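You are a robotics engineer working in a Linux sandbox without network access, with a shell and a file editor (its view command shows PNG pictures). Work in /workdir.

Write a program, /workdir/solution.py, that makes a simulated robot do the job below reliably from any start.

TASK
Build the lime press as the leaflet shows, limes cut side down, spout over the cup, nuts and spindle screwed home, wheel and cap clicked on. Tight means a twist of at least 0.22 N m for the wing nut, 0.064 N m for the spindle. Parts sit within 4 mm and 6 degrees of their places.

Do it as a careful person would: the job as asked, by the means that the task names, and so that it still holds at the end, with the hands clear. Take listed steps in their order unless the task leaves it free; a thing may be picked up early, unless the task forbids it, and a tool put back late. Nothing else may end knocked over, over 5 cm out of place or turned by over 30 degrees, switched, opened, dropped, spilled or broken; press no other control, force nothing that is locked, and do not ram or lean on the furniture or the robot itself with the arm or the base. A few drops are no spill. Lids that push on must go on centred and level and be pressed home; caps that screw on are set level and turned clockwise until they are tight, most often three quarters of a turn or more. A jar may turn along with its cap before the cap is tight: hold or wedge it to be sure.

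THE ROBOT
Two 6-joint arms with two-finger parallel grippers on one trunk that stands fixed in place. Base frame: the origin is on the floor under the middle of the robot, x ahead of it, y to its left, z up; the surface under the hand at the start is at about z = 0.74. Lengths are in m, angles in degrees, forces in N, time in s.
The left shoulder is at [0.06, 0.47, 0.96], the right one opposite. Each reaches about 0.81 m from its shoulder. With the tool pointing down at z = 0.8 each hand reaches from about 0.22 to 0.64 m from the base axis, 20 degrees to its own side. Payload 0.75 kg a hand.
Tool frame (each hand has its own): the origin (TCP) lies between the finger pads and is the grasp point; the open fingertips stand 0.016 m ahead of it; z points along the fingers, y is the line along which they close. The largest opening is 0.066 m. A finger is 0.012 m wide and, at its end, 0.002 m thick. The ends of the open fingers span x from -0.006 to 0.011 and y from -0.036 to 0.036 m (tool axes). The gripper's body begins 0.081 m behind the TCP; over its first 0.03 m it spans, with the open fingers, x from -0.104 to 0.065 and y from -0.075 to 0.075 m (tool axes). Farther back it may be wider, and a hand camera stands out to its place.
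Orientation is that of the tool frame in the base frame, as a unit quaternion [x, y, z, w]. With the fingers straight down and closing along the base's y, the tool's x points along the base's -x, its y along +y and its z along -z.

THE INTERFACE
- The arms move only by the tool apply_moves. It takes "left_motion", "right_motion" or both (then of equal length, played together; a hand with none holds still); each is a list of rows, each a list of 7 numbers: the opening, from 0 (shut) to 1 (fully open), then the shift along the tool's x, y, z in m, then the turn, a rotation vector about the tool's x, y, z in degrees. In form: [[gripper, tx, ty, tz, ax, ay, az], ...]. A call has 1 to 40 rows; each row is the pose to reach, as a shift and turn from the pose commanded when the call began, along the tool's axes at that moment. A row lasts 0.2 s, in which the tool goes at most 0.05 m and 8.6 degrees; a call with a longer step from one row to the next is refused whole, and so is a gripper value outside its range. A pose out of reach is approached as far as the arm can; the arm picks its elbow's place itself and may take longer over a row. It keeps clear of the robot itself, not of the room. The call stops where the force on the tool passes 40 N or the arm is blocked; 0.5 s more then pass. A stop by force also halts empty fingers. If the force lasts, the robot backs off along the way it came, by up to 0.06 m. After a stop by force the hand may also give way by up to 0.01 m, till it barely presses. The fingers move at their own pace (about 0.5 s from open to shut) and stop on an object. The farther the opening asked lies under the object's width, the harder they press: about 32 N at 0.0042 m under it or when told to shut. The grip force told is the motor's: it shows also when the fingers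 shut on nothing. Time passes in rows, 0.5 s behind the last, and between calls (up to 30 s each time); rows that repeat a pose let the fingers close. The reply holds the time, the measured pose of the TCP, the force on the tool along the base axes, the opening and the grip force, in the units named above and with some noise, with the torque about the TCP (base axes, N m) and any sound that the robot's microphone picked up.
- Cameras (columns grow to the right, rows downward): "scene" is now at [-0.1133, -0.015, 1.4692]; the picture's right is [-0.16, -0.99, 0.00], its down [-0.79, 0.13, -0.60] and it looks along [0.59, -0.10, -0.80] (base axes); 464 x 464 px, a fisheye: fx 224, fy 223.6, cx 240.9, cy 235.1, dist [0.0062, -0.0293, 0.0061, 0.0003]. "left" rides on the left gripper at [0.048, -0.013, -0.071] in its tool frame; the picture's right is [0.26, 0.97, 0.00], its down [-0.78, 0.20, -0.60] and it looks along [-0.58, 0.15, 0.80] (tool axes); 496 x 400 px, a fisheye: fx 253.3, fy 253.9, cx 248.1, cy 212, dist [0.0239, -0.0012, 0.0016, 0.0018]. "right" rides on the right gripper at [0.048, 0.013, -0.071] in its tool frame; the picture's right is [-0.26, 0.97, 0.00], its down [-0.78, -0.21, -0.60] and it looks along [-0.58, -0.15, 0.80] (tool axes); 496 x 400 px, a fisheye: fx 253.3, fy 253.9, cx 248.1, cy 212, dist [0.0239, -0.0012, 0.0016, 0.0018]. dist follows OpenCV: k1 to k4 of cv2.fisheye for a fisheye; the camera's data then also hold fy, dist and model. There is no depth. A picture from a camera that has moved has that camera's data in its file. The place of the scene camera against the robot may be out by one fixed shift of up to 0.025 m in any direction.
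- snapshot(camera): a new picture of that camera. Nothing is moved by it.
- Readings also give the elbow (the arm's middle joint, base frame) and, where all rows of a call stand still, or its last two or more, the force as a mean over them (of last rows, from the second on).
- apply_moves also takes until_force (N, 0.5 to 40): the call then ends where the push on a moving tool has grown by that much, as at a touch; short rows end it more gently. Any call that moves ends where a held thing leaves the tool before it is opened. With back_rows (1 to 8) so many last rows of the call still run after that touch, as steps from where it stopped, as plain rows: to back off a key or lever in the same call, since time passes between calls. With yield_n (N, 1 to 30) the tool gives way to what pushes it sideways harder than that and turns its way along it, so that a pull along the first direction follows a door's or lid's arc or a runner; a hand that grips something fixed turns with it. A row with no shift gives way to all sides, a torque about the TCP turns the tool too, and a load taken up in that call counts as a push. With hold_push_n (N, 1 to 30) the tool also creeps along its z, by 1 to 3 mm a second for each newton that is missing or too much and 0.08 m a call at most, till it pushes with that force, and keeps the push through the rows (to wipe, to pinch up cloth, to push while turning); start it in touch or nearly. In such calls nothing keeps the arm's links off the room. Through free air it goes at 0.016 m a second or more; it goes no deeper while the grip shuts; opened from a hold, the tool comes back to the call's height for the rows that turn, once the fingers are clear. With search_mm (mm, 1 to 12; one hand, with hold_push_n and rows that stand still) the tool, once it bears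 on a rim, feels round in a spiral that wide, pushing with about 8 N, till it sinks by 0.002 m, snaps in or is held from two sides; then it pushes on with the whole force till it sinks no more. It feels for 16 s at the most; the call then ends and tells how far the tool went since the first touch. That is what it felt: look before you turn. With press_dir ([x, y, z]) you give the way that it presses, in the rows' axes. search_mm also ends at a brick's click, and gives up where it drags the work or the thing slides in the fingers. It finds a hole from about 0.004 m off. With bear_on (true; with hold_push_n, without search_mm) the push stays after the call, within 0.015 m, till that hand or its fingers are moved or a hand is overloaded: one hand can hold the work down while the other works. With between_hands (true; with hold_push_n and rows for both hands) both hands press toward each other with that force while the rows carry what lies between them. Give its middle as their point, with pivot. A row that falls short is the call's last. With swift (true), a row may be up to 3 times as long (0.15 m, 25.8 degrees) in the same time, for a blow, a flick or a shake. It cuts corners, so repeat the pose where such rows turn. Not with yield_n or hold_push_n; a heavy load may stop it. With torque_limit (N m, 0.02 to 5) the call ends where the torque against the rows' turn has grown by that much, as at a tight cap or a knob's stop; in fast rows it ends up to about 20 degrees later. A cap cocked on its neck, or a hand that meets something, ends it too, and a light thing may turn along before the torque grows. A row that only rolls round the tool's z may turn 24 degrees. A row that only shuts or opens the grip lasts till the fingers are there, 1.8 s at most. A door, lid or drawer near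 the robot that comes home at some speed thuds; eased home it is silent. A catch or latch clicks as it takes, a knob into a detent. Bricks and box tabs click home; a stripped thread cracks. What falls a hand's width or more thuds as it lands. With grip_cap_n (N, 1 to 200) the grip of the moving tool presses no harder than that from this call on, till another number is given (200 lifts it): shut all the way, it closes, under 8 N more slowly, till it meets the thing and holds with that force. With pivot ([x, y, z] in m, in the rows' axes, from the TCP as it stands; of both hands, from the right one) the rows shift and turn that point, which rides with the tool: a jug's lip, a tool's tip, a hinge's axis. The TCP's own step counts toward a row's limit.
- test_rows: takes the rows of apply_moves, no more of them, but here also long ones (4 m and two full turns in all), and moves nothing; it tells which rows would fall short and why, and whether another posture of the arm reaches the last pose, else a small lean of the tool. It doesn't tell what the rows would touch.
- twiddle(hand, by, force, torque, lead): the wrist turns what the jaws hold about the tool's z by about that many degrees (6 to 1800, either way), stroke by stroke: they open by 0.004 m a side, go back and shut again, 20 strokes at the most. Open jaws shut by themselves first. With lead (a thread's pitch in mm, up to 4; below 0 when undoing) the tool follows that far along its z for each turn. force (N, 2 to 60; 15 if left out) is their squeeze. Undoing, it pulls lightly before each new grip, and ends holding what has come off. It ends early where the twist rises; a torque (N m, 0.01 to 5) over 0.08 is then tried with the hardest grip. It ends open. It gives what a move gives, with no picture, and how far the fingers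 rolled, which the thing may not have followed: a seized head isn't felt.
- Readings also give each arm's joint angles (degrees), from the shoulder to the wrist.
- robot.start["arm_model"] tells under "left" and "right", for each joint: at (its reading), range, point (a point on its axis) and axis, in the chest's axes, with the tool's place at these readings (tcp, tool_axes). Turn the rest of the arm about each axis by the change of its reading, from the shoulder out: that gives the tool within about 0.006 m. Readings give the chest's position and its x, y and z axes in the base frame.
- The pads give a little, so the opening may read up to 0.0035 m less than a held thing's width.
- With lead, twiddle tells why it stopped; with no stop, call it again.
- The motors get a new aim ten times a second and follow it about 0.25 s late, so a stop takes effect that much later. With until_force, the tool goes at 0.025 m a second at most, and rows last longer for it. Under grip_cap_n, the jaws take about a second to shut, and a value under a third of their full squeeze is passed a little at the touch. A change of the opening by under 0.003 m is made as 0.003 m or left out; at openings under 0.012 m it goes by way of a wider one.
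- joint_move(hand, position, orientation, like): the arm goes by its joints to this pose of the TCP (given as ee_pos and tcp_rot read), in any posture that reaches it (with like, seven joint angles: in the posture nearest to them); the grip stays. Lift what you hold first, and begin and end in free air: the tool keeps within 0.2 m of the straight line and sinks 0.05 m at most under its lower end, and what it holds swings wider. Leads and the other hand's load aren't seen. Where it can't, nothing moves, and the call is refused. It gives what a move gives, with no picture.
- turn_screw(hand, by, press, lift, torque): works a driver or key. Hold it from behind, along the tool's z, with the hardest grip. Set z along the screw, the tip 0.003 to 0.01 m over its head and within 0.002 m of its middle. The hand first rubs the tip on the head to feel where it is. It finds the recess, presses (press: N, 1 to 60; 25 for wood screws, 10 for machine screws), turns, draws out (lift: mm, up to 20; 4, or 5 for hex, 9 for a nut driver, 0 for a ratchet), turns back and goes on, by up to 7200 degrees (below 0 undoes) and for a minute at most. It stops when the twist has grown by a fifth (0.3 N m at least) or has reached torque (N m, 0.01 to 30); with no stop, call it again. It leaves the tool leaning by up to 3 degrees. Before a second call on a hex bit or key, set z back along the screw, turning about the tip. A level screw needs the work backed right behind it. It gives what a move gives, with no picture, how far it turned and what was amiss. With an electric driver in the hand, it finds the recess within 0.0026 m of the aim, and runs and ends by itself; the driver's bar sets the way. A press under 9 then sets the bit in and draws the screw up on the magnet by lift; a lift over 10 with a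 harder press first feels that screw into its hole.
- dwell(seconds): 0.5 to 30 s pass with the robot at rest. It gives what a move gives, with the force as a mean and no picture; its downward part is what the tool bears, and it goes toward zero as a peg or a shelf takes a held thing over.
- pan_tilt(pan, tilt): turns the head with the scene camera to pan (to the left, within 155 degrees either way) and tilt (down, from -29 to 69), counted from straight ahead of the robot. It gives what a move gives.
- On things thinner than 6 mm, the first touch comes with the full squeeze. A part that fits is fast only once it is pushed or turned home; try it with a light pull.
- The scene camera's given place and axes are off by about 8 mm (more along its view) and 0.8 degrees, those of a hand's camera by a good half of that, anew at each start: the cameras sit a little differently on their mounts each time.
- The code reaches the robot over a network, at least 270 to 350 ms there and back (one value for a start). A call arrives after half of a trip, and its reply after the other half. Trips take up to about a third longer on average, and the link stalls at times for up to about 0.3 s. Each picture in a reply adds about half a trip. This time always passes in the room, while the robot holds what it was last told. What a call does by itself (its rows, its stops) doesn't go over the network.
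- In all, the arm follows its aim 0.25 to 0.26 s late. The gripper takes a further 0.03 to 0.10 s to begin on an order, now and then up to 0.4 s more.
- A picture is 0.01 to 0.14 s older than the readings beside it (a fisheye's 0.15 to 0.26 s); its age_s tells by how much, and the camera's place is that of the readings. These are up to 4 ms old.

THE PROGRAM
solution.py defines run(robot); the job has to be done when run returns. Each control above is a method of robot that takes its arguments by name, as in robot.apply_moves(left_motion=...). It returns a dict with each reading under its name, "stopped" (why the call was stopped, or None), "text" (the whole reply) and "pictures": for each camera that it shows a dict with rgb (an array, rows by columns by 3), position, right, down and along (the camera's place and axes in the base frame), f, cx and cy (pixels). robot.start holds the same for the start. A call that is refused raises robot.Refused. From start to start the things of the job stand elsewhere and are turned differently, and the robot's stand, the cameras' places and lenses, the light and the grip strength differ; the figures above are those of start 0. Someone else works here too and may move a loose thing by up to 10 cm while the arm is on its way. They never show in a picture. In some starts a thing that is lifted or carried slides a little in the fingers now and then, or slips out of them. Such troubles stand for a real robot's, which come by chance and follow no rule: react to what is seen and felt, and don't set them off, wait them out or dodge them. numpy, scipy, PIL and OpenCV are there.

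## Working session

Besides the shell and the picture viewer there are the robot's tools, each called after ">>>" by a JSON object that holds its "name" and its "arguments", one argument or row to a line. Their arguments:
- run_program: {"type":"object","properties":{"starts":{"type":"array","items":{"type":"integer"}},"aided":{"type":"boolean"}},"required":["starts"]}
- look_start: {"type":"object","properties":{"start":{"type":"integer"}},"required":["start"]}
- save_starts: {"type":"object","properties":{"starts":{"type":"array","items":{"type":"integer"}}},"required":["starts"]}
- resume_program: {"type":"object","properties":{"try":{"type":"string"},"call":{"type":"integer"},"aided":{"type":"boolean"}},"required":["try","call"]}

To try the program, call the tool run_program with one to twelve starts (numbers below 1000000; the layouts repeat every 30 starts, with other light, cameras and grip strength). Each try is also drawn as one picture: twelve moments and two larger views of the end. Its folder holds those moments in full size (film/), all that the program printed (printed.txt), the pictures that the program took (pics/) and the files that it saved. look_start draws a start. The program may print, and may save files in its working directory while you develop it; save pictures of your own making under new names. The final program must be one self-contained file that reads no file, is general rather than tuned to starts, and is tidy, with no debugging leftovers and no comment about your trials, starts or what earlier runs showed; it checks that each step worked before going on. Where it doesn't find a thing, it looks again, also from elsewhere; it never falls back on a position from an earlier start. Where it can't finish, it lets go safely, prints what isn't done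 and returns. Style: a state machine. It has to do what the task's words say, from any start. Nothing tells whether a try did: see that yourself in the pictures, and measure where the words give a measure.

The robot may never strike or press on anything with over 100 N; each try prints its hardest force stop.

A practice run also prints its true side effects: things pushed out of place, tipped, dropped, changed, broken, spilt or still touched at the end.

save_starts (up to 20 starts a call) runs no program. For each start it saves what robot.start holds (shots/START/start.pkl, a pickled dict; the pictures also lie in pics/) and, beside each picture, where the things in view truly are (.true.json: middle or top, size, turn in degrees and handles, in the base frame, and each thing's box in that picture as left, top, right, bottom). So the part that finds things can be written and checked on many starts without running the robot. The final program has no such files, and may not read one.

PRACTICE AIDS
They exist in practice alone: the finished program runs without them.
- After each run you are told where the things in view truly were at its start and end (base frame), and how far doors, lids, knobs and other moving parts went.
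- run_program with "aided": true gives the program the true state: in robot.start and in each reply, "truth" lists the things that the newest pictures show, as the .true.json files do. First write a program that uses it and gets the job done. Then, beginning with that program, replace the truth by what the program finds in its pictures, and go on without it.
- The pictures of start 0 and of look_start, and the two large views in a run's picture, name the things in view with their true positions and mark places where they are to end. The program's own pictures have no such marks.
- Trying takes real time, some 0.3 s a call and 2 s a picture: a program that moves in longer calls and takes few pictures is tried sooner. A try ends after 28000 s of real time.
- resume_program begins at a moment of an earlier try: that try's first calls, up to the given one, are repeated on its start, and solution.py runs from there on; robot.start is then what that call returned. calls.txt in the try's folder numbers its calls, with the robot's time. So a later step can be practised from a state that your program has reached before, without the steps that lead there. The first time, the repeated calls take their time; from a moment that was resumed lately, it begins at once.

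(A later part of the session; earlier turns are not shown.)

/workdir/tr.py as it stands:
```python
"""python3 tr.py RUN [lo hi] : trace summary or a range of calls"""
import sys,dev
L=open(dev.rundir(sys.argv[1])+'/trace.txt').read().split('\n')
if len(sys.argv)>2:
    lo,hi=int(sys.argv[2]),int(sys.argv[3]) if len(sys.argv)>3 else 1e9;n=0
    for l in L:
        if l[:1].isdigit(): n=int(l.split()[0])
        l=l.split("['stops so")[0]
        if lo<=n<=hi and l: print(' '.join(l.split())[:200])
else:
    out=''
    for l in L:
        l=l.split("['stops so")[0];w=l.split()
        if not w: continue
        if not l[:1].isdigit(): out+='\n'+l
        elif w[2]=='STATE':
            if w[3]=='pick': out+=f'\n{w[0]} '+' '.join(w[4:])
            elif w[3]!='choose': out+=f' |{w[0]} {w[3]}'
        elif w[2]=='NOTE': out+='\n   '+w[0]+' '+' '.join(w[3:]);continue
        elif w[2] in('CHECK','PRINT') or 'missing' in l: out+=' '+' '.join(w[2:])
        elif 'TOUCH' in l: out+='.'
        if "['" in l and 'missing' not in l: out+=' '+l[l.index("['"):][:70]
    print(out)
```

>>> {"name": "run_program", "arguments": {
  "starts": [61,62,64,65,66,67,69,70,71,72,74]
}}

```text
start 61: the program ran to its end; ended at 2836 s after 1204 calls; force stops 0; side effects: none; picture: runs/046_start61/film.png
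truly, at the start (base frame, m): screw press base middle [0.436, -0.009, 0.837], turned -94.0 degrees; juice cup middle [0.253, -0.038, 0.76], turned -22.0 degrees; pip strainer middle [0.268, 0.084, 0.751], turned -160.0 degrees; juice pan middle [0.481, 0.216, 0.754], turned -91.0 degrees; slotted press ring middle [0.632, 0.401, 0.765], turned -65.0 degrees; brass sieve middle [0.393, 0.457, 0.752], turned 61.0 degrees; lime half middle [0.29, -0.527, 0.753], turned -19.0 degrees; lime half middle [0.245, -0.332, 0.757], turned 13.0 degrees; lime half middle [0.404, -0.496, 0.753], turned 62.0 degrees; press plate middle [0.291, 0.249, 0.759], turned -120.0 degrees; crossbar middle [0.384, -0.291, 0.75], turned -83.0 degrees; brass sleeve middle [0.584, -0.033, 0.765], turned 145.0 degrees; washer middle [0.497, -0.32, 0.757], turned -90.0 degrees; brass sleeve middle [0.576, -0.237, 0.773], turned -76.0 degrees; washer middle [0.497, -0.36, 0.757], turned -90.0 degrees; wing nut middle [0.445, -0.331, 0.748], turned -83.0 degrees
truly, at the end (base frame, m): screw press base middle [0.403, 0.21, 0.837], turned -118.0 degrees; juice cup middle [0.341, 0.242, 0.774], turned 26.0 degrees; pip strainer middle [0.341, 0.24, 0.794], turned -150.0 degrees; juice pan middle [0.428, 0.198, 0.82], turned -118.0 degrees; slotted press ring middle [0.442, 0.19, 0.841], turned -93.0 degrees; brass sieve middle [0.441, 0.191, 0.828], turned -56.0 degrees; press plate middle [0.442, 0.191, 0.865], turned -122.0 degrees; crossbar middle [0.441, 0.19, 0.912], turned -118.0 degrees; brass sleeve middle [0.485, 0.274, 0.877], turned 118.0 degrees; washer middle [0.485, 0.273, 0.919], turned -96.0 degrees; brass sleeve middle [0.397, 0.107, 0.877], turned -48.0 degrees; washer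 middle [0.397, 0.108, 0.919], turned -54.0 degrees; wing nut middle [0.396, 0.108, 0.932], turned 53.0 degrees; wing nut middle [0.484, 0.274, 0.932], turned 49.0 degrees; spindle middle [0.441, 0.19, 0.932], turned -33.0 degrees; hand wheel middle [0.441, 0.19, 0.958], turned 62.0 degrees
insert: the sieve has slipped out of the fingers
pick: the nut has slipped out of the fingers
pick: the nut lies otherwise than it seemed
put_down: the spindle has slipped out of the fingers
insert: the spindle has slipped out of the fingers
insert: the spindle has slipped out of the fingers
the press is built
clock 2836.2 calls 1204 cpu 320 real 2195 MB 455

start 62: the program ran to its end; ended at 2690 s after 1130 calls; force stops 0; side effects: none; picture: runs/046_start62/film.png
truly, at the start (base frame, m): screw press base middle [0.52, 0.08, 0.837], turned -86.0 degrees; juice cup middle [0.308, 0.012, 0.76], turned -81.0 degrees; pip strainer middle [0.338, 0.208, 0.751], turned 26.0 degrees; juice pan middle [0.565, 0.305, 0.754], turned -91.0 degrees; slotted press ring middle [0.683, 0.474, 0.765], turned -68.0 degrees; brass sieve middle [0.427, 0.514, 0.752], turned 55.0 degrees; lime half middle [0.372, -0.39, 0.753], turned 163.0 degrees; lime half middle [0.386, -0.184, 0.761], turned -140.0 degrees; lime half middle [0.292, -0.324, 0.753], turned -98.0 degrees; press plate middle [0.382, 0.352, 0.759], turned -82.0 degrees; crossbar middle [0.48, -0.326, 0.75], turned 91.0 degrees; brass sleeve middle [0.464, -0.098, 0.765], turned -164.0 degrees; washer middle [0.547, -0.22, 0.757], turned -90.0 degrees; brass sleeve middle [0.613, -0.241, 0.773], turned -54.0 degrees; washer middle [0.547, -0.26, 0.757], turned -90.0 degrees; wing nut middle [0.342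, -0.074, 0.748], turned 80.0 degrees
truly, at the end (base frame, m): screw press base middle [0.373, 0.219, 0.837], turned -101.0 degrees; juice cup middle [0.305, 0.232, 0.774], turned -27.0 degrees; pip strainer middle [0.306, 0.231, 0.794], turned 29.0 degrees; juice pan middle [0.399, 0.213, 0.82], turned -100.0 degrees; slotted press ring middle [0.414, 0.211, 0.841], turned -51.0 degrees; brass sieve middle [0.413, 0.211, 0.828], turned -1.0 degrees; press plate middle [0.415, 0.209, 0.865], turned -108.0 degrees; crossbar middle [0.415, 0.211, 0.912], turned -101.0 degrees; brass sleeve middle [0.433, 0.303, 0.877], turned -124.0 degrees; washer middle [0.433, 0.303, 0.919], turned -37.0 degrees; brass sleeve middle [0.397, 0.119, 0.877], turned -65.0 degrees; washer middle [0.397, 0.119, 0.919], turned 4.0 degrees; wing nut middle [0.433, 0.303, 0.932], turned -127.0 degrees; wing nut middle [0.396, 0.119, 0.932], turned -110.0 degrees; spindle middle [0.415, 0.211, 0.932], turned -126.0 degrees; hand wheel middle [0.415, 0.211, 0.958], turned 151.0 degrees
pick: the cup isn't where it should be
put_down: the washer has slipped out of the fingers
put_down: the spindle isn't where it should be
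the press is built
clock 2689.9 calls 1130 cpu 274 real 2137 MB 418

start 64: the program ran to its end; ended at 2776 s after 1117 calls; force stops 0; side effects: none; picture: runs/046_start64/film.png
truly, at the start (base frame, m): screw press base middle [0.478, -0.066, 0.837], turned 2.0 degrees; juice cup middle [0.39, -0.237, 0.76], turned -125.0 degrees; pip strainer middle [0.363, 0.095, 0.751], turned 97.0 degrees; juice pan middle [0.533, 0.16, 0.754], turned -98.0 degrees; slotted press ring middle [0.557, 0.347, 0.765], turned -176.0 degrees; brass sieve middle [0.393, 0.39, 0.752], turned -139.0 degrees; lime half middle [0.361, -0.573, 0.753], turned -97.0 degrees; lime half middle [0.663, -0.565, 0.753], turned 40.0 degrees; lime half middle [0.531, -0.572, 0.753], turned -114.0 degrees; press plate middle [0.36, 0.202, 0.759], turned -90.0 degrees; crossbar middle [0.485, -0.319, 0.75], turned -88.0 degrees; brass sleeve middle [0.43, -0.37, 0.765], turned 11.0 degrees; washer middle [0.547, -0.37, 0.757], turned -90.0 degrees; brass sleeve middle [0.637, -0.146, 0.765], turned -173.0 degrees; washer middle [0.547, -0.41, 0.757], turned -90.0 degrees; wing nut middle [0.447, -0.47, 0.748], turned 179.0 degrees
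truly, at the end (base frame, m): screw press base middle [0.395, 0.158, 0.837], turned 27.0 degrees; juice cup middle [0.427, 0.097, 0.774], turned -83.0 degrees; pip strainer middle [0.427, 0.096, 0.794], turned 95.0 degrees; juice pan middle [0.383, 0.182, 0.82], turned 28.0 degrees; slotted press ring middle [0.376, 0.196, 0.841], turned 164.0 degrees; press plate middle [0.376, 0.196, 0.865], turned -92.0 degrees; crossbar middle [0.375, 0.196, 0.912], turned 27.0 degrees; washer middle [0.292, 0.153, 0.919], turned -89.0 degrees; brass sleeve middle [0.292, 0.153, 0.877], turned -130.0 degrees; washer middle [0.459, 0.238, 0.919], turned -8.0 degrees; wing nut middle [0.46, 0.238, 0.932], turned -176.0 degrees; wing nut middle [0.292, 0.153, 0.932], turned 1.0 degrees; spindle middle [0.375, 0.196, 0.932], turned 16.0 degrees; hand wheel middle [0.375, 0.196, 0.958], turned 42.0 degrees; end cap middle [0.375, 0.196, 0.976], turned 71.0 degrees; small lime board middle [0.352, -0.385, 0.744], turned -90.0 degrees
pick: the left hand doesn't get round the pan
the press is built
clock 2775.5 calls 1117 cpu 306 real 2134 MB 466

start 65: the program ran to its end; ended at 2748 s after 1123 calls; force stops 0; side effects: none; picture: runs/046_start65/film.png
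truly, at the start (base frame, m): screw press base middle [0.466, -0.014, 0.837], turned -95.0 degrees; juice cup middle [0.275, -0.081, 0.76], turned -150.0 degrees; pip strainer middle [0.266, 0.124, 0.751], turned 91.0 degrees; juice pan middle [0.475, 0.205, 0.754], turned -91.0 degrees; slotted press ring middle [0.482, 0.412, 0.765], turned 57.0 degrees; brass sieve middle [0.308, 0.411, 0.752], turned 53.0 degrees; lime half middle [0.263, 0.001, 0.753], turned 49.0 degrees; lime half middle [0.242, -0.444, 0.753], turned 110.0 degrees; lime half middle [0.291, -0.268, 0.761], turned -83.0 degrees; press plate middle [0.31, 0.252, 0.759], turned -90.0 degrees; crossbar middle [0.436, -0.282, 0.75], turned -90.0 degrees; brass sleeve middle [0.624, -0.476, 0.765], turned 77.0 degrees; washer middle [0.5, -0.321, 0.757], turned -91.0 degrees; brass sleeve middle [0.32, -0.186, 0.765], turned 22.0 degrees; washer middle [0.499, -0.361, 0.757], turned -91.0 degrees; wing nut middle [0.574, -0.355, 0.756], turned -91.0 degrees
truly, at the end (base frame, m): screw press base middle [0.396, 0.212, 0.837], turned -120.0 degrees; juice cup middle [0.334, 0.247, 0.774], turned -134.0 degrees; pip strainer middle [0.336, 0.247, 0.794], turned 46.0 degrees; juice pan middle [0.42, 0.197, 0.82], turned -120.0 degrees; slotted press ring middle [0.433, 0.189, 0.841], turned 10.0 degrees; press plate middle [0.433, 0.189, 0.865], turned -74.0 degrees; crossbar middle [0.431, 0.191, 0.912], turned -120.0 degrees; washer middle [0.479, 0.272, 0.919], turned -77.0 degrees; washer middle [0.386, 0.11, 0.919], turned -55.0 degrees; wing nut middle [0.385, 0.109, 0.932], turned 37.0 degrees; wing nut middle [0.479, 0.273, 0.932], turned 35.0 degrees; spindle middle [0.431, 0.191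, 0.932], turned -18.0 degrees; hand wheel middle [0.431, 0.191, 0.958], turned 76.0 degrees; end cap middle [0.431, 0.191, 0.976], turned 163.0 degrees; small lime board middle [0.302, -0.335, 0.744], turned -90.0 degrees; parts board middle [0.531, -0.302, 0.757], turned -91.0 degrees
pick: the strainer isn't where it should be
put_down: the crossbar has slipped out of the fingers
pick: the nut lies otherwise than it seemed
the press is built
clock 2747.6 calls 1123 cpu 322 real 2169 MB 424

start 66: the program ran to its end; ended at 2606 s after 1131 calls; force stops 0; side effects: none; picture: runs/046_start66/film.png
truly, at the start (base frame, m): screw press base middle [0.433, -0.01, 0.837], turned -90.0 degrees; juice cup middle [0.342, -0.195, 0.76], turned -6.0 degrees; pip strainer middle [0.267, 0.1, 0.751], turned 129.0 degrees; juice pan middle [0.466, 0.21, 0.754], turned -97.0 degrees; slotted press ring middle [0.667, 0.378, 0.765], turned 55.0 degrees; brass sieve middle [0.378, 0.426, 0.752], turned -61.0 degrees; lime half middle [0.6, -0.055, 0.753], turned 77.0 degrees; lime half middle [0.359, -0.264, 0.758], turned -4.0 degrees; lime half middle [0.345, -0.386, 0.759], turned 14.0 degrees; press plate middle [0.287, 0.224, 0.759], turned -13.0 degrees; crossbar middle [0.421, -0.325, 0.75], turned 87.0 degrees; brass sleeve middle [0.587, 0.062, 0.765], turned 83.0 degrees; washer middle [0.497, -0.32, 0.757], turned -90.0 degrees; brass sleeve middle [0.369, -0.532, 0.765], turned 54.0 degrees; washer middle [0.497, -0.36, 0.757], turned -90.0 degrees; wing nut middle [0.621, -0.389, 0.748], turned 64.0 degrees
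truly, at the end (base frame, m): screw press base middle [0.405, 0.201, 0.837], turned -126.0 degrees; juice cup middle [0.35, 0.241, 0.774], turned -155.0 degrees; pip strainer middle [0.35, 0.241, 0.794], turned 123.0 degrees; juice pan middle [0.427, 0.184, 0.82], turned -126.0 degrees; slotted press ring middle [0.439, 0.176, 0.841], turned 48.0 degrees; brass sieve middle [0.44, 0.174, 0.828], turned -127.0 degrees; press plate middle [0.44, 0.175, 0.865], turned -4.0 degrees; crossbar middle [0.439, 0.176, 0.912], turned 54.0 degrees; washer middle [0.495, 0.251, 0.919], turned 1.0 degrees; brass sleeve middle [0.383, 0.1, 0.877], turned 137.0 degrees; washer middle [0.384, 0.1, 0.919], turned 15.0 degrees; wing nut middle [0.383, 0.1, 0.932], turned -151.0 degrees; wing nut middle [0.495, 0.251, 0.932], turned 29.0 degrees; spindle middle [0.439, 0.176, 0.932], turned -117.0 degrees; hand wheel middle [0.439, 0.176, 0.958], turned -84.0 degrees; end cap middle [0.439, 0.176, 0.976], turned -123.0 degrees
pick: the cup isn't where it should be
pick: the nut lies otherwise than it seemed
pick: the nut lies otherwise than it seemed
put_down: the spindle has slipped out of the fingers
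the press is built
clock 2606.0 calls 1131 cpu 296 real 2111 MB 450

start 67: the program ran to its end; ended at 2446 s after 1012 calls; force stops 0; side effects: none; picture: runs/046_start67/film.png
truly, at the start (base frame, m): screw press base middle [0.417, -0.012, 0.837], turned -86.0 degrees; juice cup middle [0.287, -0.199, 0.76], turned -75.0 degrees; pip strainer middle [0.245, 0.12, 0.751], turned 65.0 degrees; juice pan middle [0.513, 0.222, 0.754], turned -80.0 degrees; slotted press ring middle [0.712, 0.405, 0.765], turned -149.0 degrees; brass sieve middle [0.443, 0.45, 0.752], turned 45.0 degrees; lime half middle [0.257, -0.303, 0.761], turned -21.0 degrees; lime half middle [0.236, -0.111, 0.753], turned 172.0 degrees; lime half middle [0.282, -0.404, 0.761], turned -103.0 degrees; press plate middle [0.307, 0.256, 0.759], turned 1.0 degrees; crossbar middle [0.389, -0.297, 0.75], turned -91.0 degrees; brass sleeve middle [0.428, -0.17, 0.748], turned -87.0 degrees; washer middle [0.482, -0.316, 0.757], turned -93.0 degrees; brass sleeve middle [0.624, -0.19, 0.765], turned 10.0 degrees; washer middle [0.48, -0.356, 0.757], turned -93.0 degrees; wing nut middle [0.381, -0.494, 0.748], turned 171.0 degrees
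truly, at the end (base frame, m): screw press base middle [0.397, 0.21, 0.837], turned -110.0 degrees; juice cup middle [0.332, 0.234, 0.774], turned -35.0 degrees; pip strainer middle [0.333, 0.234, 0.794], turned -146.0 degrees; juice pan middle [0.422, 0.201, 0.82], turned -110.0 degrees; slotted press ring middle [0.437, 0.195, 0.841], turned -153.0 degrees; brass sieve middle [0.436, 0.195, 0.828], turned -20.0 degrees; lime half middle [0.407, 0.206, 0.833], turned 108.0 degrees; press plate middle [0.438, 0.196, 0.865], turned 10.0 degrees; crossbar middle [0.437, 0.196, 0.912], turned -110.0 degrees; brass sleeve middle [0.469, 0.284, 0.877], turned 92.0 degrees; washer middle [0.469, 0.284, 0.919], turned -42.0 degrees; brass sleeve middle [0.404, 0.107, 0.877], turned -26.0 degrees; washer middle [0.405, 0.108, 0.919], turned -27.0 degrees; wing nut middle [0.404, 0.108, 0.932], turned 56.0 degrees; wing nut middle [0.468, 0.284, 0.932], turned -133.0 degrees; spindle middle [0.437, 0.196, 0.932], turned -132.0 degrees
pick: the nut lies otherwise than it seemed
the press is built
clock 2446.1 calls 1012 cpu 275 real 1984 MB 446

start 69: the program ran to its end; ended at 2659 s after 1130 calls; force stops 0; side effects: none; picture: runs/046_start69/film.png
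truly, at the start (base frame, m): screw press base middle [0.433, 0.04, 0.837], turned -90.0 degrees; juice cup middle [0.305, -0.127, 0.76], turned 175.0 degrees; pip strainer middle [0.274, 0.109, 0.751], turned 107.0 degrees; juice pan middle [0.539, 0.301, 0.754], turned 94.0 degrees; slotted press ring middle [0.52, 0.511, 0.765], turned 157.0 degrees; brass sieve middle [0.315, 0.459, 0.752], turned -64.0 degrees; lime half middle [0.331, -0.265, 0.761], turned 155.0 degrees; lime half middle [0.334, -0.402, 0.76], turned 4.0 degrees; lime half middle [0.269, -0.006, 0.753], turned 126.0 degrees; press plate middle [0.309, 0.289, 0.759], turned -168.0 degrees; crossbar middle [0.421, -0.214, 0.75], turned -91.0 degrees; brass sleeve middle [0.615, -0.12, 0.765], turned -63.0 degrees; washer middle [0.497, -0.27, 0.757], turned -90.0 degrees; brass sleeve middle [0.522, -0.438, 0.765], turned -127.0 degrees; wing nut middle [0.366, -0.183, 0.748], turned -176.0 degrees; wing nut middle [0.231, -0.14, 0.748], turned 78.0 degrees
truly, at the end (base frame, m): screw press base middle [0.422, 0.204, 0.837], turned -114.0 degrees; juice cup middle [0.359, 0.231, 0.774], turned -57.0 degrees; pip strainer middle [0.358, 0.229, 0.794], turned 102.0 degrees; juice pan middle [0.448, 0.192, 0.82], turned -114.0 degrees; slotted press ring middle [0.461, 0.186, 0.841], turned 90.0 degrees; brass sieve middle [0.459, 0.187, 0.828], turned -133.0 degrees; press plate middle [0.462, 0.186, 0.865], turned -176.0 degrees; crossbar middle [0.461, 0.186, 0.912], turned -114.0 degrees; brass sleeve middle [0.5, 0.272, 0.877], turned -31.0 degrees; washer middle [0.5, 0.272, 0.919], turned -34.0 degrees; brass sleeve middle [0.422, 0.101, 0.877], turned -59.0 degrees; washer middle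 [0.422, 0.101, 0.919], turned -32.0 degrees; wing nut middle [0.499, 0.272, 0.932], turned 59.0 degrees; wing nut middle [0.422, 0.101, 0.932], turned 55.0 degrees; spindle middle [0.461, 0.186, 0.932], turned -12.0 degrees; hand wheel middle [0.461, 0.186, 0.958], turned -128.0 degrees
pick: the cup isn't where it should be
pick: the right hand doesn't get round the spindle
pick: the right hand doesn't get round the spindle
put_down: the spindle isn't where it should be
the press is built
clock 2659.2 calls 1130 cpu 293 real 2087 MB 428

start 70: the program ran to its end; ended at 2121 s after 791 calls; force stops 0; side effects: none; picture: runs/046_start70/film.png
truly, at the start (base frame, m): screw press base middle [0.439, 0.15, 0.837], turned -95.0 degrees; juice cup middle [0.264, 0.207, 0.76], turned 66.0 degrees; pip strainer middle [0.243, 0.314, 0.751], turned -83.0 degrees; juice pan middle [0.537, 0.39, 0.754], turned -90.0 degrees; slotted press ring middle [0.525, 0.551, 0.765], turned -3.0 degrees; brass sieve middle [0.313, 0.57, 0.752], turned -20.0 degrees; lime half middle [0.336, -0.074, 0.758], turned -42.0 degrees; lime half middle [0.231, -0.265, 0.753], turned -54.0 degrees; lime half middle [0.546, -0.343, 0.753], turned -147.0 degrees; press plate middle [0.365, 0.405, 0.759], turned -103.0 degrees; crossbar middle [0.41, -0.125, 0.75], turned -90.0 degrees; brass sleeve middle [0.315, -0.219, 0.773], turned -34.0 degrees; washer middle [0.514, -0.156, 0.757], turned -89.0 degrees; brass sleeve middle [0.453, -0.118, 0.765], turned 77.0 degrees; washer middle [0.514, -0.196, 0.757], turned -89.0 degrees; wing nut middle [0.594, -0.002, 0.756], turned 75.0 degrees
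truly, at the end (base frame, m): screw press base middle [0.414, 0.214, 0.837], turned -121.0 degrees; juice cup middle [0.354, 0.249, 0.774], turned 96.0 degrees; pip strainer middle [0.355, 0.248, 0.794], turned -84.0 degrees; juice pan middle [0.437, 0.2, 0.82], turned -121.0 degrees; slotted press ring middle [0.451, 0.193, 0.841], turned -75.0 degrees; press plate middle [0.45, 0.194, 0.865], turned -118.0 degrees; crossbar middle [0.451, 0.193, 0.912], turned -121.0 degrees; brass sleeve middle [0.498, 0.273, 0.877], turned 7.0 degrees; wing nut middle [0.593, -0.004, 0.756], turned 75.0 degrees; spindle middle [0.459, -0.274, 0.754], turned -179.0 degrees; hand wheel middle [0.347, -0.338, 0.748], turned 11.0 degrees; parts board middle [0.54, -0.135, 0.757], turned -89.0 degrees; leaflet middle [0.754, 0.087, 0.873], turned -94.0 degrees; small lime board middle [0.302, -0.185, 0.744], turned -90.0 degrees
pick: the nut lies otherwise than it seemed
choose: the nut can't be brought to its place as it seems to lie
choose: the nut can't be brought to its place as it seems to lie
choose: the nut can't be brought to its place as it seems to lie
choose: the nut can't be brought to its place as it seems to lie
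choose: the nut can't be brought to its place as it seems to lie
choose: the nut can't be brought to its place as it seems to lie
choose: the nut can't be brought to its place as it seems to lie
choose: the nut can't be brought to its place as it seems to lie
choose: the nut can't be brought to its place as it seems to lie
choose: the nut can't be brought to its place as it seems to lie
choose: the nut can't be brought to its place as it seems to lie
choose: the nut can't be brought to its place as it seems to lie
choose: the nut can't be brought to its place as it seems to lie
choose: the nut can't be brought to its place as it seems to lie
clock 2114.0 calls 791 cpu 325 real 1805 MB 426

start 71: the program ran to its end; ended at 2406 s after 1027 calls; force stops 0; side effects: none; picture: runs/046_start71/film.png
truly, at the start (base frame, m): screw press base middle [0.412, 0.001, 0.837], turned -91.0 degrees; juice cup middle [0.325, -0.178, 0.76], turned 66.0 degrees; pip strainer middle [0.251, 0.12, 0.751], turned 172.0 degrees; juice pan middle [0.499, 0.215, 0.754], turned -95.0 degrees; slotted press ring middle [0.536, 0.496, 0.765], turned -106.0 degrees; brass sieve middle [0.39, 0.503, 0.752], turned -176.0 degrees; lime half middle [0.258, 0.04, 0.753], turned -175.0 degrees; lime half middle [0.253, -0.102, 0.753], turned 91.0 degrees; lime half middle [0.364, -0.492, 0.753], turned 77.0 degrees; press plate middle [0.307, 0.302, 0.759], turned 53.0 degrees; crossbar middle [0.432, -0.241, 0.75], turned -91.0 degrees; brass sleeve middle [0.726, -0.233, 0.765], turned 94.0 degrees; washer middle [0.497, -0.32, 0.757], turned -90.0 degrees; brass sleeve middle [0.426, -0.485, 0.765], turned -13.0 degrees; washer middle [0.497, -0.36, 0.757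], turned -90.0 degrees; wing nut middle [0.382, -0.414, 0.748], turned -165.0 degrees
truly, at the end (base frame, m): screw press base middle [0.399, 0.196, 0.837], turned -126.0 degrees; juice cup middle [0.343, 0.236, 0.774], turned -74.0 degrees; pip strainer middle [0.343, 0.235, 0.794], turned -58.0 degrees; juice pan middle [0.421, 0.179, 0.82], turned -125.0 degrees; slotted press ring middle [0.433, 0.17, 0.841], turned 177.0 degrees; brass sieve middle [0.431, 0.169, 0.828], turned 104.0 degrees; lime half middle [0.428, 0.139, 0.833], turned 115.0 degrees; press plate middle [0.435, 0.17, 0.865], turned 46.0 degrees; crossbar middle [0.433, 0.171, 0.912], turned -126.0 degrees; washer middle [0.489, 0.248, 0.919], turned -33.0 degrees; washer middle [0.378, 0.095, 0.919], turned -7.0 degrees; wing nut middle [0.378, 0.096, 0.932], turned -136.0 degrees; wing nut middle [0.488, 0.248, 0.932], turned 45.0 degrees; spindle middle [0.433, 0.171, 0.932], turned 171.0 degrees; hand wheel middle [0.433, 0.171, 0.958], turned -162.0 degrees; end cap middle [0.433, 0.171, 0.976], turned -69.0 degrees
the press is built
clock 2405.8 calls 1027 cpu 263 real 1981 MB 445

start 72: the program ran to its end; ended at 2816 s after 1197 calls; force stops 0; side effects: none; picture: runs/046_start72/film.png
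truly, at the start (base frame, m): screw press base middle [0.376, -0.01, 0.837], turned -178.0 degrees; juice cup middle [0.28, -0.179, 0.76], turned -26.0 degrees; pip strainer middle [0.301, 0.147, 0.751], turned -90.0 degrees; juice pan middle [0.481, 0.227, 0.754], turned -91.0 degrees; slotted press ring middle [0.649, 0.407, 0.765], turned 5.0 degrees; brass sieve middle [0.481, 0.461, 0.752], turned -10.0 degrees; lime half middle [0.353, -0.294, 0.761], turned 52.0 degrees; lime half middle [0.263, -0.487, 0.753], turned 147.0 degrees; lime half middle [0.31, -0.37, 0.761], turned -7.0 degrees; press plate middle [0.293, 0.252, 0.759], turned -96.0 degrees; crossbar middle [0.416, -0.308, 0.75], turned -90.0 degrees; brass sleeve middle [0.46, -0.512, 0.765], turned -70.0 degrees; washer middle [0.497, -0.32, 0.757], turned -90.0 degrees; brass sleeve middle [0.509, -0.218, 0.773], turned -80.0 degrees; washer middle [0.497, -0.36, 0.757], turned -90.0 degrees; wing nut middle [0.603, -0.319, 0.748], turned -177.0 degrees
truly, at the end (base frame, m): screw press base middle [0.309, 0.18, 0.837], turned -167.0 degrees; juice cup middle [0.294, 0.248, 0.774], turned -178.0 degrees; pip strainer middle [0.293, 0.247, 0.794], turned -91.0 degrees; juice pan middle [0.316, 0.151, 0.82], turned -167.0 degrees; slotted press ring middle [0.319, 0.137, 0.841], turned -91.0 degrees; press plate middle [0.318, 0.138, 0.865], turned -99.0 degrees; crossbar middle [0.318, 0.138, 0.912], turned -167.0 degrees; brass sleeve middle [0.226, 0.118, 0.877], turned -8.0 degrees; washer middle [0.41, 0.159, 0.919], turned -119.0 degrees; washer middle [0.227, 0.117, 0.919], turned -83.0 degrees; wing nut middle [0.227, 0.118, 0.932], turned 3.0 degrees; wing nut middle [0.41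, 0.159, 0.932], turned -11.0 degrees; spindle middle [0.318, 0.138, 0.932], turned -137.0 degrees; hand wheel middle [0.318, 0.138, 0.958], turned 94.0 degrees; end cap middle [0.318, 0.138, 0.976], turned -39.0 degrees; small lime board middle [0.321, -0.328, 0.744], turned -91.0 degrees
pick: the pan isn't gripped
pick: the nut lies otherwise than it seemed
put_down: the nut isn't where it should be
the press is built
clock 2815.7 calls 1197 cpu 299 real 2212 MB 421

start 74: the program ran to its end; ended at 2514 s after 1054 calls; force stops 0; side effects: none; picture: runs/046_start74/film.png
truly, at the start (base frame, m): screw press base middle [0.511, 0.058, 0.837], turned -88.0 degrees; juice cup middle [0.332, 0.024, 0.76], turned 89.0 degrees; pip strainer middle [0.325, 0.187, 0.751], turned 67.0 degrees; juice pan middle [0.521, 0.268, 0.754], turned -89.0 degrees; slotted press ring middle [0.564, 0.464, 0.765], turned -118.0 degrees; brass sieve middle [0.371, 0.488, 0.752], turned 157.0 degrees; lime half middle [0.368, -0.138, 0.753], turned 69.0 degrees; lime half middle [0.295, -0.054, 0.753], turned -71.0 degrees; lime half middle [0.285, -0.308, 0.753], turned -12.0 degrees; press plate middle [0.34, 0.31, 0.759], turned -92.0 degrees; crossbar middle [0.46, -0.225, 0.75], turned -90.0 degrees; brass sleeve middle [0.403, -0.493, 0.765], turned -115.0 degrees; washer middle [0.557, -0.276, 0.757], turned -92.0 degrees; brass sleeve middle [0.732, -0.267, 0.765], turned 156.0 degrees; washer middle [0.556, -0.316, 0.757], turned -92.0 degrees; wing nut middle [0.3, -0.21, 0.747], turned -59.0 degrees
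truly, at the end (base frame, m): screw press base middle [0.369, 0.201, 0.837], turned -91.0 degrees; juice cup middle [0.299, 0.202, 0.774], turned 103.0 degrees; pip strainer middle [0.301, 0.201, 0.794], turned 64.0 degrees; juice pan middle [0.396, 0.2, 0.82], turned -91.0 degrees; slotted press ring middle [0.41, 0.2, 0.841], turned -165.0 degrees; press plate middle [0.411, 0.201, 0.865], turned -94.0 degrees; crossbar middle [0.411, 0.2, 0.912], turned -91.0 degrees; washer middle [0.412, 0.294, 0.919], turned -52.0 degrees; brass sleeve middle [0.413, 0.295, 0.877], turned 151.0 degrees; washer middle [0.409, 0.107, 0.919], turned -7.0 degrees; wing nut middle [0.413, 0.294, 0.932], turned -102.0 degrees; wing nut middle [0.409, 0.106, 0.932], turned 50.0 degrees; spindle middle [0.411, 0.2, 0.932], turned 71.0 degrees; hand wheel middle [0.411, 0.2, 0.958], turned 75.0 degrees; end cap middle [0.411, 0.2, 0.976], turned 141.0 degrees; small lime board middle [0.35, -0.285, 0.744], turned -92.0 degrees
pick: the strainer isn't where it should be
pick: the nut lies otherwise than it seemed
pick: the spindle isn't where it should be
the press is built
clock 2513.5 calls 1054 cpu 279 real 1996 MB 460
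```

```bash
cd /workdir && python3 tr.py 046.70 | tail -32 | cut -c1-220
```

```text
 |0 survey |38 locate [('pan', np.float64(0.31)), ('spindle', np.float64(0.32))] missing ['nut'] |42 search |68 locate [('pan', np.float64(0.31)), ('spindle', np.float64(0.32)), ('nut', np.float64(0.32))] missing [] |68 
85 left cup seat w50 lean0. |97 insert. |109 check CHECK cup [ 0.8 -0.7 0.3] [-0.5 -0.1 -0. ] True
113 left strainer seat w55 lean10. |123 insert.. |134 check CHECK strainer [ 1.4 -1.2 -0.1] [-0.2 0.1 0. ] True
142 left pan seat w3 lean0. |151 insert.. |166 check CHECK pan [ 1. 0.3 -0.1] [-0. 0.1 -0.4] True
170 left ring seat w4 lean0. |183 insert.. |194 check CHECK ring [ 0. -0.6 0.4] [ 0. 0. -0.] True
198 left sieve seat w11 lean0. |207 insert.. |218 check CHECK sieve [ 0.6 1. -0.5] [-0.3 -0. 0. ] True |222 check CHECK pan [ 0.9 0.3 -0.4] [ 0.1 -0.1 -0.5] True |226 centre
230 left lime seat w44 lean25. |240 insert.. |251 check CHECK lime [ 0.7 1.4 -0.2] [-0.1 0.2 0. ] True
255 right lime stage w44 lean0. |265 put_down.
272 left lime seat w44 lean25. |282 insert.. |293 check CHECK lime [-0.4 1.5 -0.3] [ 0.3 0. -0. ] True
297 right lime stage w44 lean0. |307 put_down.
314 left lime seat w44 lean25. |328 insert.. |339 check CHECK lime [ 1. -0.2 0.7] [-0.1 -0.1 -0. ] True
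343 left plate seat w23 lean0. |352 insert.. |363 check CHECK plate [1.3 0.8 1.1] [-0.1 -0.1 0. ] True |367 check CHECK pan [ 1.1 0.5 -0.4] [ 0.2 -0.2 -0.7] True |371 centre |375 nudge. |388 centre
392 right sleeve stage w18 lean0. |404 put_down.
411 left sleeve seat w18 lean0. |421 insert.. |436 check CHECK sleeve [0.7 0.1 0.2] [-0.1 -0.2 -0. ] True
440 right sleeve stage w18 lean0. |450 put_down.
457 left sleeve seat w18 lean0. |467 insert.. |482 check CHECK sleeve [-0.5 -0.7 -0.1] [-0.1 -0.1 -0. ] True
486 right crossbar stage w30 lean0. |496 put_down.
503 left crossbar seat w30 lean0. |513 insert....... |544 check CHECK crossbar [-0.6 0.4 0.2] [-0.9 0.2 0.2] True
548 right washer stage w21 lean0. |559 put_down.
566 left washer seat w21 lean10. |576 insert.. |590 check CHECK washer [ 0.8 -0.2 0.5] [-0.1 0. -0. ] True
594 right washer stage w21 lean0. |604 put_down.
611 left washer seat w21 lean10. |621 insert... |646 check CHECK washer [-0.2 -0.4 0.2] [-0.2 0.1 0. ] True
650 right nut stage w34 lean119 PRINT pick: the nut lies otherwise than it seemed |655 recover PRINT choose: the nut can't be brought to its place as it seems to lie |656 recover |657 search |663 locate [('spindle', np.f
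```

View /workdir/runs/046_start70/film.png

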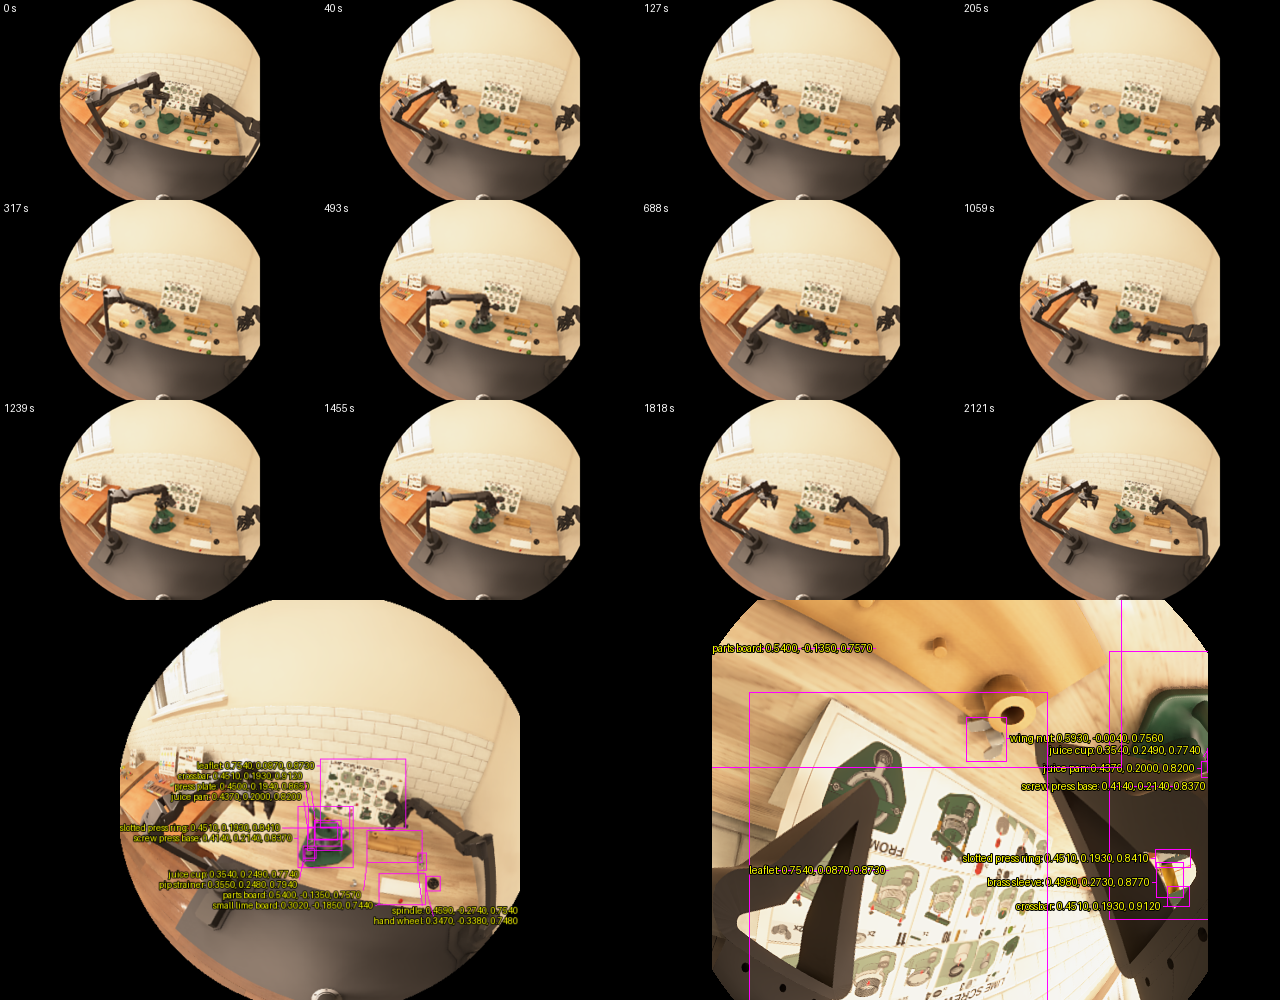

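```bash
cd /workdir && python3 tr.py 046.70 650 680 | cut -c1-190; python3 fitview.py 046.70 653,655 nut 0.14 1; sed -n 1,124p src/60_plan.py
```

```text
650 1462s/1299 fit base [648, 650] 0.46 [ 0.2 -0.9 -0.2] [-0.3 0. 0.1] 0.7s
650 1462s/1299 fit washer [648, 650] 0.51 [ 0.2 -0.4 -0.2] [ 0.2 0.1 -0. ] 0.2s
650 1462s/1299 CHECK washer [-0.2 -0.4 0.2] [-0.2 0.1 0. ] True
650 1462s/1299 STATE choose
650 1462s/1313 STATE pick right nut stage w34 lean119
651 1475s/1316 l 15 [ 300. 400. 1030.] err [-1.8 3.5 -1.1] [-0. -0.2 -0. ] F [ 5.6 -1.5 1.9] op65.8
652 1482s/1319 r 29 [603. -34. 801.3] err [-3.6 3.9 -2.3] [-0.2 -0.2 -0. ] F [-1.1 -0.7 3.1] op65.5
653 1482s/1320 fit nut [653] 0.15 [ 3.9 -1. -3.1] [ -9.6 -13.5 9.3] 0.1s
654 1485s/1320 r 4 [589. -7.4 786.3] err [0.4 1.8 0.5] [-0.1 0. -0. ] F [-9.6 -9.8 3.9] op47.5
655 1485s/1322 fit nut [653, 655] 0.33 [ 2.6 -0.2 0.4] [ 9.4 13.4 -9.7] 0.3s
655 1485s/1322 PRINT pick: the nut lies otherwise than it seemed
655 1485s/1322 STATE recover right nut stage w34 lean119
656 1488s/1322 r 4 [588.3 -5.8 815.7] err [ 5.5 -0.8 4.1] [ 0.1 0.4 -0.1] F [11.4 10.8 -5.6] op47.5
656 1488s/1322 STATE choose
656 1488s/1345 PRINT choose: the nut can't be brought to its place as it seems to lie
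656 1488s/1345 STATE recover
657 1496s/1347 r 4 [587.7 -7.1 839. ] err [ 6.5 -1.1 3.6] [ 0.3 0.7 -0. ] F [ 2. 2.6 -4.4] op47.5
657 1496s/1347 STATE choose
657 1496s/1347 STATE search
658 1504s/1349 r 28 [ 300. -400. 1030.] err [ 0.1 -1.8 -1.3] [ 0.2 -0.3 -0.1] F [6.5 1.6 0.9] op47.5
659 1510s/1351 l 24 [541.1 55.7 868.9] err [ 1.3 -4.3 -2.4] [-0.1 -0.1 -0.1] F [ 2.6 -1.7 2.8] op65.8
661 1517s/1354 l 25 [ 300. 400. 1030.] err [ 1.7 -1.8 -0.4] [0.2 0. 0.1] F [ 5.3 -1.9 1.5] op65.8
662 1523s/1356 r 23 [567.2 -78.3 866.2] err [-1.1 2.6 2. ] [ 0. 0. -0.] F [3.3 1.6 2.9] op65.5
663 1523s/1357 STATE locate
664 1541s/1396 r 24 [ 300. -400. 1030.] err [ 1.8 -2. 2.1] [-0. -0. 0.3] F [6.7 2. 2. ] op65.5
665 1548s/1398 l 26 [555.7 15.7 829.3] err [-1.3 -0.9 -1.5] [-0.1 -0.6 -0.1] F [-3.5 3.1 2.2] op65.8
667 1552s/1400 l 9 [574.6 35.4 819.2] err [2.5 0.1 1.3] [ 0.2 -0. -0.2] F [-2.8 2.2 2.8] op65.8
668 1552s/1403 [('spindle', np.float64(0.32))] missing ['nut']
668 1552s/1403 STATE choose
668 1552s/1403 STATE search
669 1557s/1405 l 12 [649.1 74.2 837.1] err [ 0.8 -0.7 1.4] [ 0.2 -0. 0. ] F [ 1.1 -1.8 2.9] op65.8
671 1561s/1408 l 9 [567.1 163.9 876.9] err [2.1 0.6 5.7] [ 0.1 0.4 -0.4] F [ 9.3 -5.7 -2.8] op65.8
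673 1567s/1410 l 21 [ 300. 400. 1030.] err [-0.2 -0.4 -2. ] [-0.2 -0.1 0. ] F [ 4.4 -0.8 2. ] op65.8
674 1573s/1412 r 22 [490.5 -43.8 874.5] err [ 0.3 2.9 -1.7] [ 0. -0.1 0.2] F [2.4 1. 3.2] op65.5
676 1580s/1415 r 24 [ 571.4 -158.7 878.6] err [-4. 0.7 3.8] [ 0.3 -0.1 0.4] F [12.3 5.1 -2.2] op65.5
677 1580s/1416 STATE locate
678 1600s/1453 r 24 [ 300. -400. 1030.] err [ 0. -1.1 -2. ] [ 0. -0.3 0.2] F [5.9 1.7 3.2] op65.5
679 1607s/1455 l 28 [559. 26.6 813.8] err [0.2 0.8 1.4] [-0.2 0. 0.2] F [ 0.5 -0.5 2.4] op65.8


# ---------------------------------------------------------------- keeping clear

def skin(sections, spacing):
    """Points (m) on a solid given in mm by its cross-sections: z, least and most x, least and most y."""
    sections, points = np.array(sections, float), []
    for z in np.linspace(sections[0, 0], sections[-1, 0], int(np.ptp(sections[:, 0]) / spacing) + 2):
        x0, x1, y0, y1 = (np.interp(-z, -sections[:, 0], column) for column in sections[:, 1:].T)
        xs, ys = (np.linspace(low, high, int((high - low) / 9) + 2) for low, high in ((x0, x1), (y0, y1)))
        points += [(x, y, z) for x in xs for y in ys if z == sections[0, 0] or x in (x0, x1) or y in (y0, y1)]
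    return np.array(points) * MM


FINGER = skin([(16, -1.3, 9, 0, 2.3), (-36, -21, 23, 5, 25), (-50, -26, 28, 6, 26), (-70, -23, 23, 6, 26)], 6)
GRIPPER = np.concatenate([skin(sections, 12) for sections in (
    [(-70, -26, 26, -80, 80), (-104, -26, 26, -80, 80)], [(-68, 30, 62, -27, 27), (-82, 30, 70, -27, 27)],
    [(-84, -100, -30, -27, 27), (-101, -112, -30, -27, 27), (-135, -116, -30, -27, 27)],
    [(-128, -38, 38, -38, 38), (-210, -38, 38, -38, 38)])])
MARGINS = np.array([0, 2, 4, 7, 11, 18])
TALLEST_LOOSE = 0.045
MAP_CORNER, MAP_SIZE = np.array([0, -0.85]), (960, 1800)


def hand_points(opening):
    finger = FINGER + [0, opening / 2, 0]
    return np.concatenate([finger, finger * [1, -1, 1], GRIPPER])


def map_cells(points):
    return tuple(np.clip((points[..., k] - MAP_CORNER[k]) / MM + 0.5, 0, MAP_SIZE[k] - 1).astype(np.int32)
                 for k in range(2))


def height_map(things):
    """The height of the things over the table in cells of a millimetre, in steps of a tenth."""
    heights = np.zeros(MAP_SIZE, np.int16)
    for thing in things:
        points = np.concatenate([thing.points, carry(thing.frame, thing.kind.edge_points)])
        own, cells = np.zeros_like(heights), map_cells(points)
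        np.maximum.at(own, cells, ((points[:, 2] - TABLE) / MM * 10).astype(np.int16))
        window = tuple(slice(max(cell.min() - 35, 0), cell.max() + 35) for cell in cells)
        kernel = np.ones((int(3 * thing.kind.spacing / MM) | 1,) * 2, np.uint8)
        heights[window] = np.maximum(heights[window], cv2.morphologyEx(own[window], cv2.MORPH_CLOSE, kernel))
    return heights


def widened(image, by):
    return cv2.dilate(image, cv2.getStructuringElement(cv2.MORPH_ELLIPSE, (2 * by + 1, 2 * by + 1)))


class Terrain:
    """What stands on the table, what is planned to, and the robot's trunk, as height maps widened by margins."""

    def __init__(self, things, arms, planned=()):
        heights = height_map(things)
        if planned:
            heights = np.maximum(heights, widened(height_map(planned), 8))
        heights[:175] = np.maximum(heights[:175], 1050)
        for arm in arms:
            cv2.circle(heights, tuple(int(cell) for cell in map_cells(arm.shoulder)[::-1]), 110, 2700, -1)
        self.maps = [heights]
        for step in np.diff(MARGINS):
            self.maps.append(widened(self.maps[-1], int(step)))

    def gaps(self, points, level=0):
        """How high points are over what lies under them."""
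        return points[..., 2] - TABLE - self.maps[level][map_cells(points)] * (MM / 10)

    def room(self, arm, q, points):
        """The widest margin (mm) that points riding on the tool have in each posture, or -1."""
        elbow, wrist, _, tools = chain(arm.shoulder, q)
        along, across = np.array(list(itertools.product(np.linspace(0, 0.6, 8), (-0.025, 0, 0.025)))).T[..., None]
        sideways = unit(np.cross(elbow - wrist, Z))
        forearm = wrist[:, None] + along * (elbow - wrist)[:, None] + across * sideways[:, None] - 0.05 * Z
        room = np.full(len(q), -1)
        for first in range(0, len(q), 1000):
            left = np.arange(first, min(first + 1000, len(q)))
            left = left[self.gaps(forearm[left], -1).min(1) > 0]
            placed = carry(tools[left].astype(np.float32), points).astype(np.float32)
            for level, margin in enumerate(MARGINS):
                clear = self.gaps(placed, level).min(1, initial=1) > -1.2 * MM
                left, placed = left[clear], placed[clear]
                room[left] = margin
        return room


def raised(arm, q, height):
    """The posture with the tool at a height, drawn toward the shoulder as far as the reach demands."""
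    tool = arm.tool_at(q)
    tool[2, 3] = max(height, tool[2, 3])
    wrist = tool[:3, 3] - HAND * tool[:3, 2] - arm.shoulder
    most = np.sqrt(max(max(WRIST_REACH, length(chain(arm.shoulder, q)[1] - arm.shoulder)) ** 2 - wrist[2] ** 2, 0))
    tool[:2, 3] -= unit(wrist[:2]) * max(length(wrist[:2]) - most, 0)
    up = arm.solve(tool)
    up[5] = q[5] + wrap(up[5] - q[5])
    return np.clip(up, np.minimum(JOINT_LOW, q), np.maximum(JOINT_HIGH, q))


def joint_line(arm, start, end, step=0.028):
    """Postures between two, the first left out."""
    tools = arm.tool_at(np.linspace(start, end, 9))
    way = length(np.diff(tools[:, :3, 3], axis=0)).sum()
    spin = length(rotation_vector(np.swapaxes(tools[:-1, :3, :3], 1, 2) @ tools[1:, :3, :3])).sum()
    return np.linspace(start, end, int(max(way / step, spin / (7 * DEG))) + 2)[1:]


def route(arm, start, goal, terrain, points):
    """Postures that take points riding on the tool up, over whatever is in the way, and down to a goal."""
    heights = [arm.tool_at(q)[2, 3] for q in (start, goal)]
    for level in max(heights) + np.array([0, 0.025, 0.05, 0.08, 0.11, 0.15, 0.19, 0.24, 0.3]):
        up, down = ([raised(arm, q, z) for z in np.linspace(low, level, int((level - low) / 0.025) + 2)]
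                    for q, low in zip((start, goal), heights))
        if np.isnan([up[-1], down[-1]]).any():
            break
        across = joint_line(arm, up[-1], down[-1], 0.015)
        swept_points = carry(arm.tool_at(across), points)
        lowest = terrain.gaps(swept_points, -1).min()
        if len(across) > 5:
            lowest = min(lowest, swept_points[..., 2].min() - TABLE - TALLEST_LOOSE)
        if lowest > 14 * MM and terrain.room(arm, np.array([*up[3:], *across, *down[1:]]), points).min() >= 0:
            rise, fall = (leg[1:] if level > low + 2 * MM else [] for leg, low in zip((up, down), heights))
            return np.array([*rise, *rise[-1:], *joint_line(arm, up[-1], down[-1]), *fall[::-1], goal])
    raise Failed(f"the {arm.side} arm has no free way")
```

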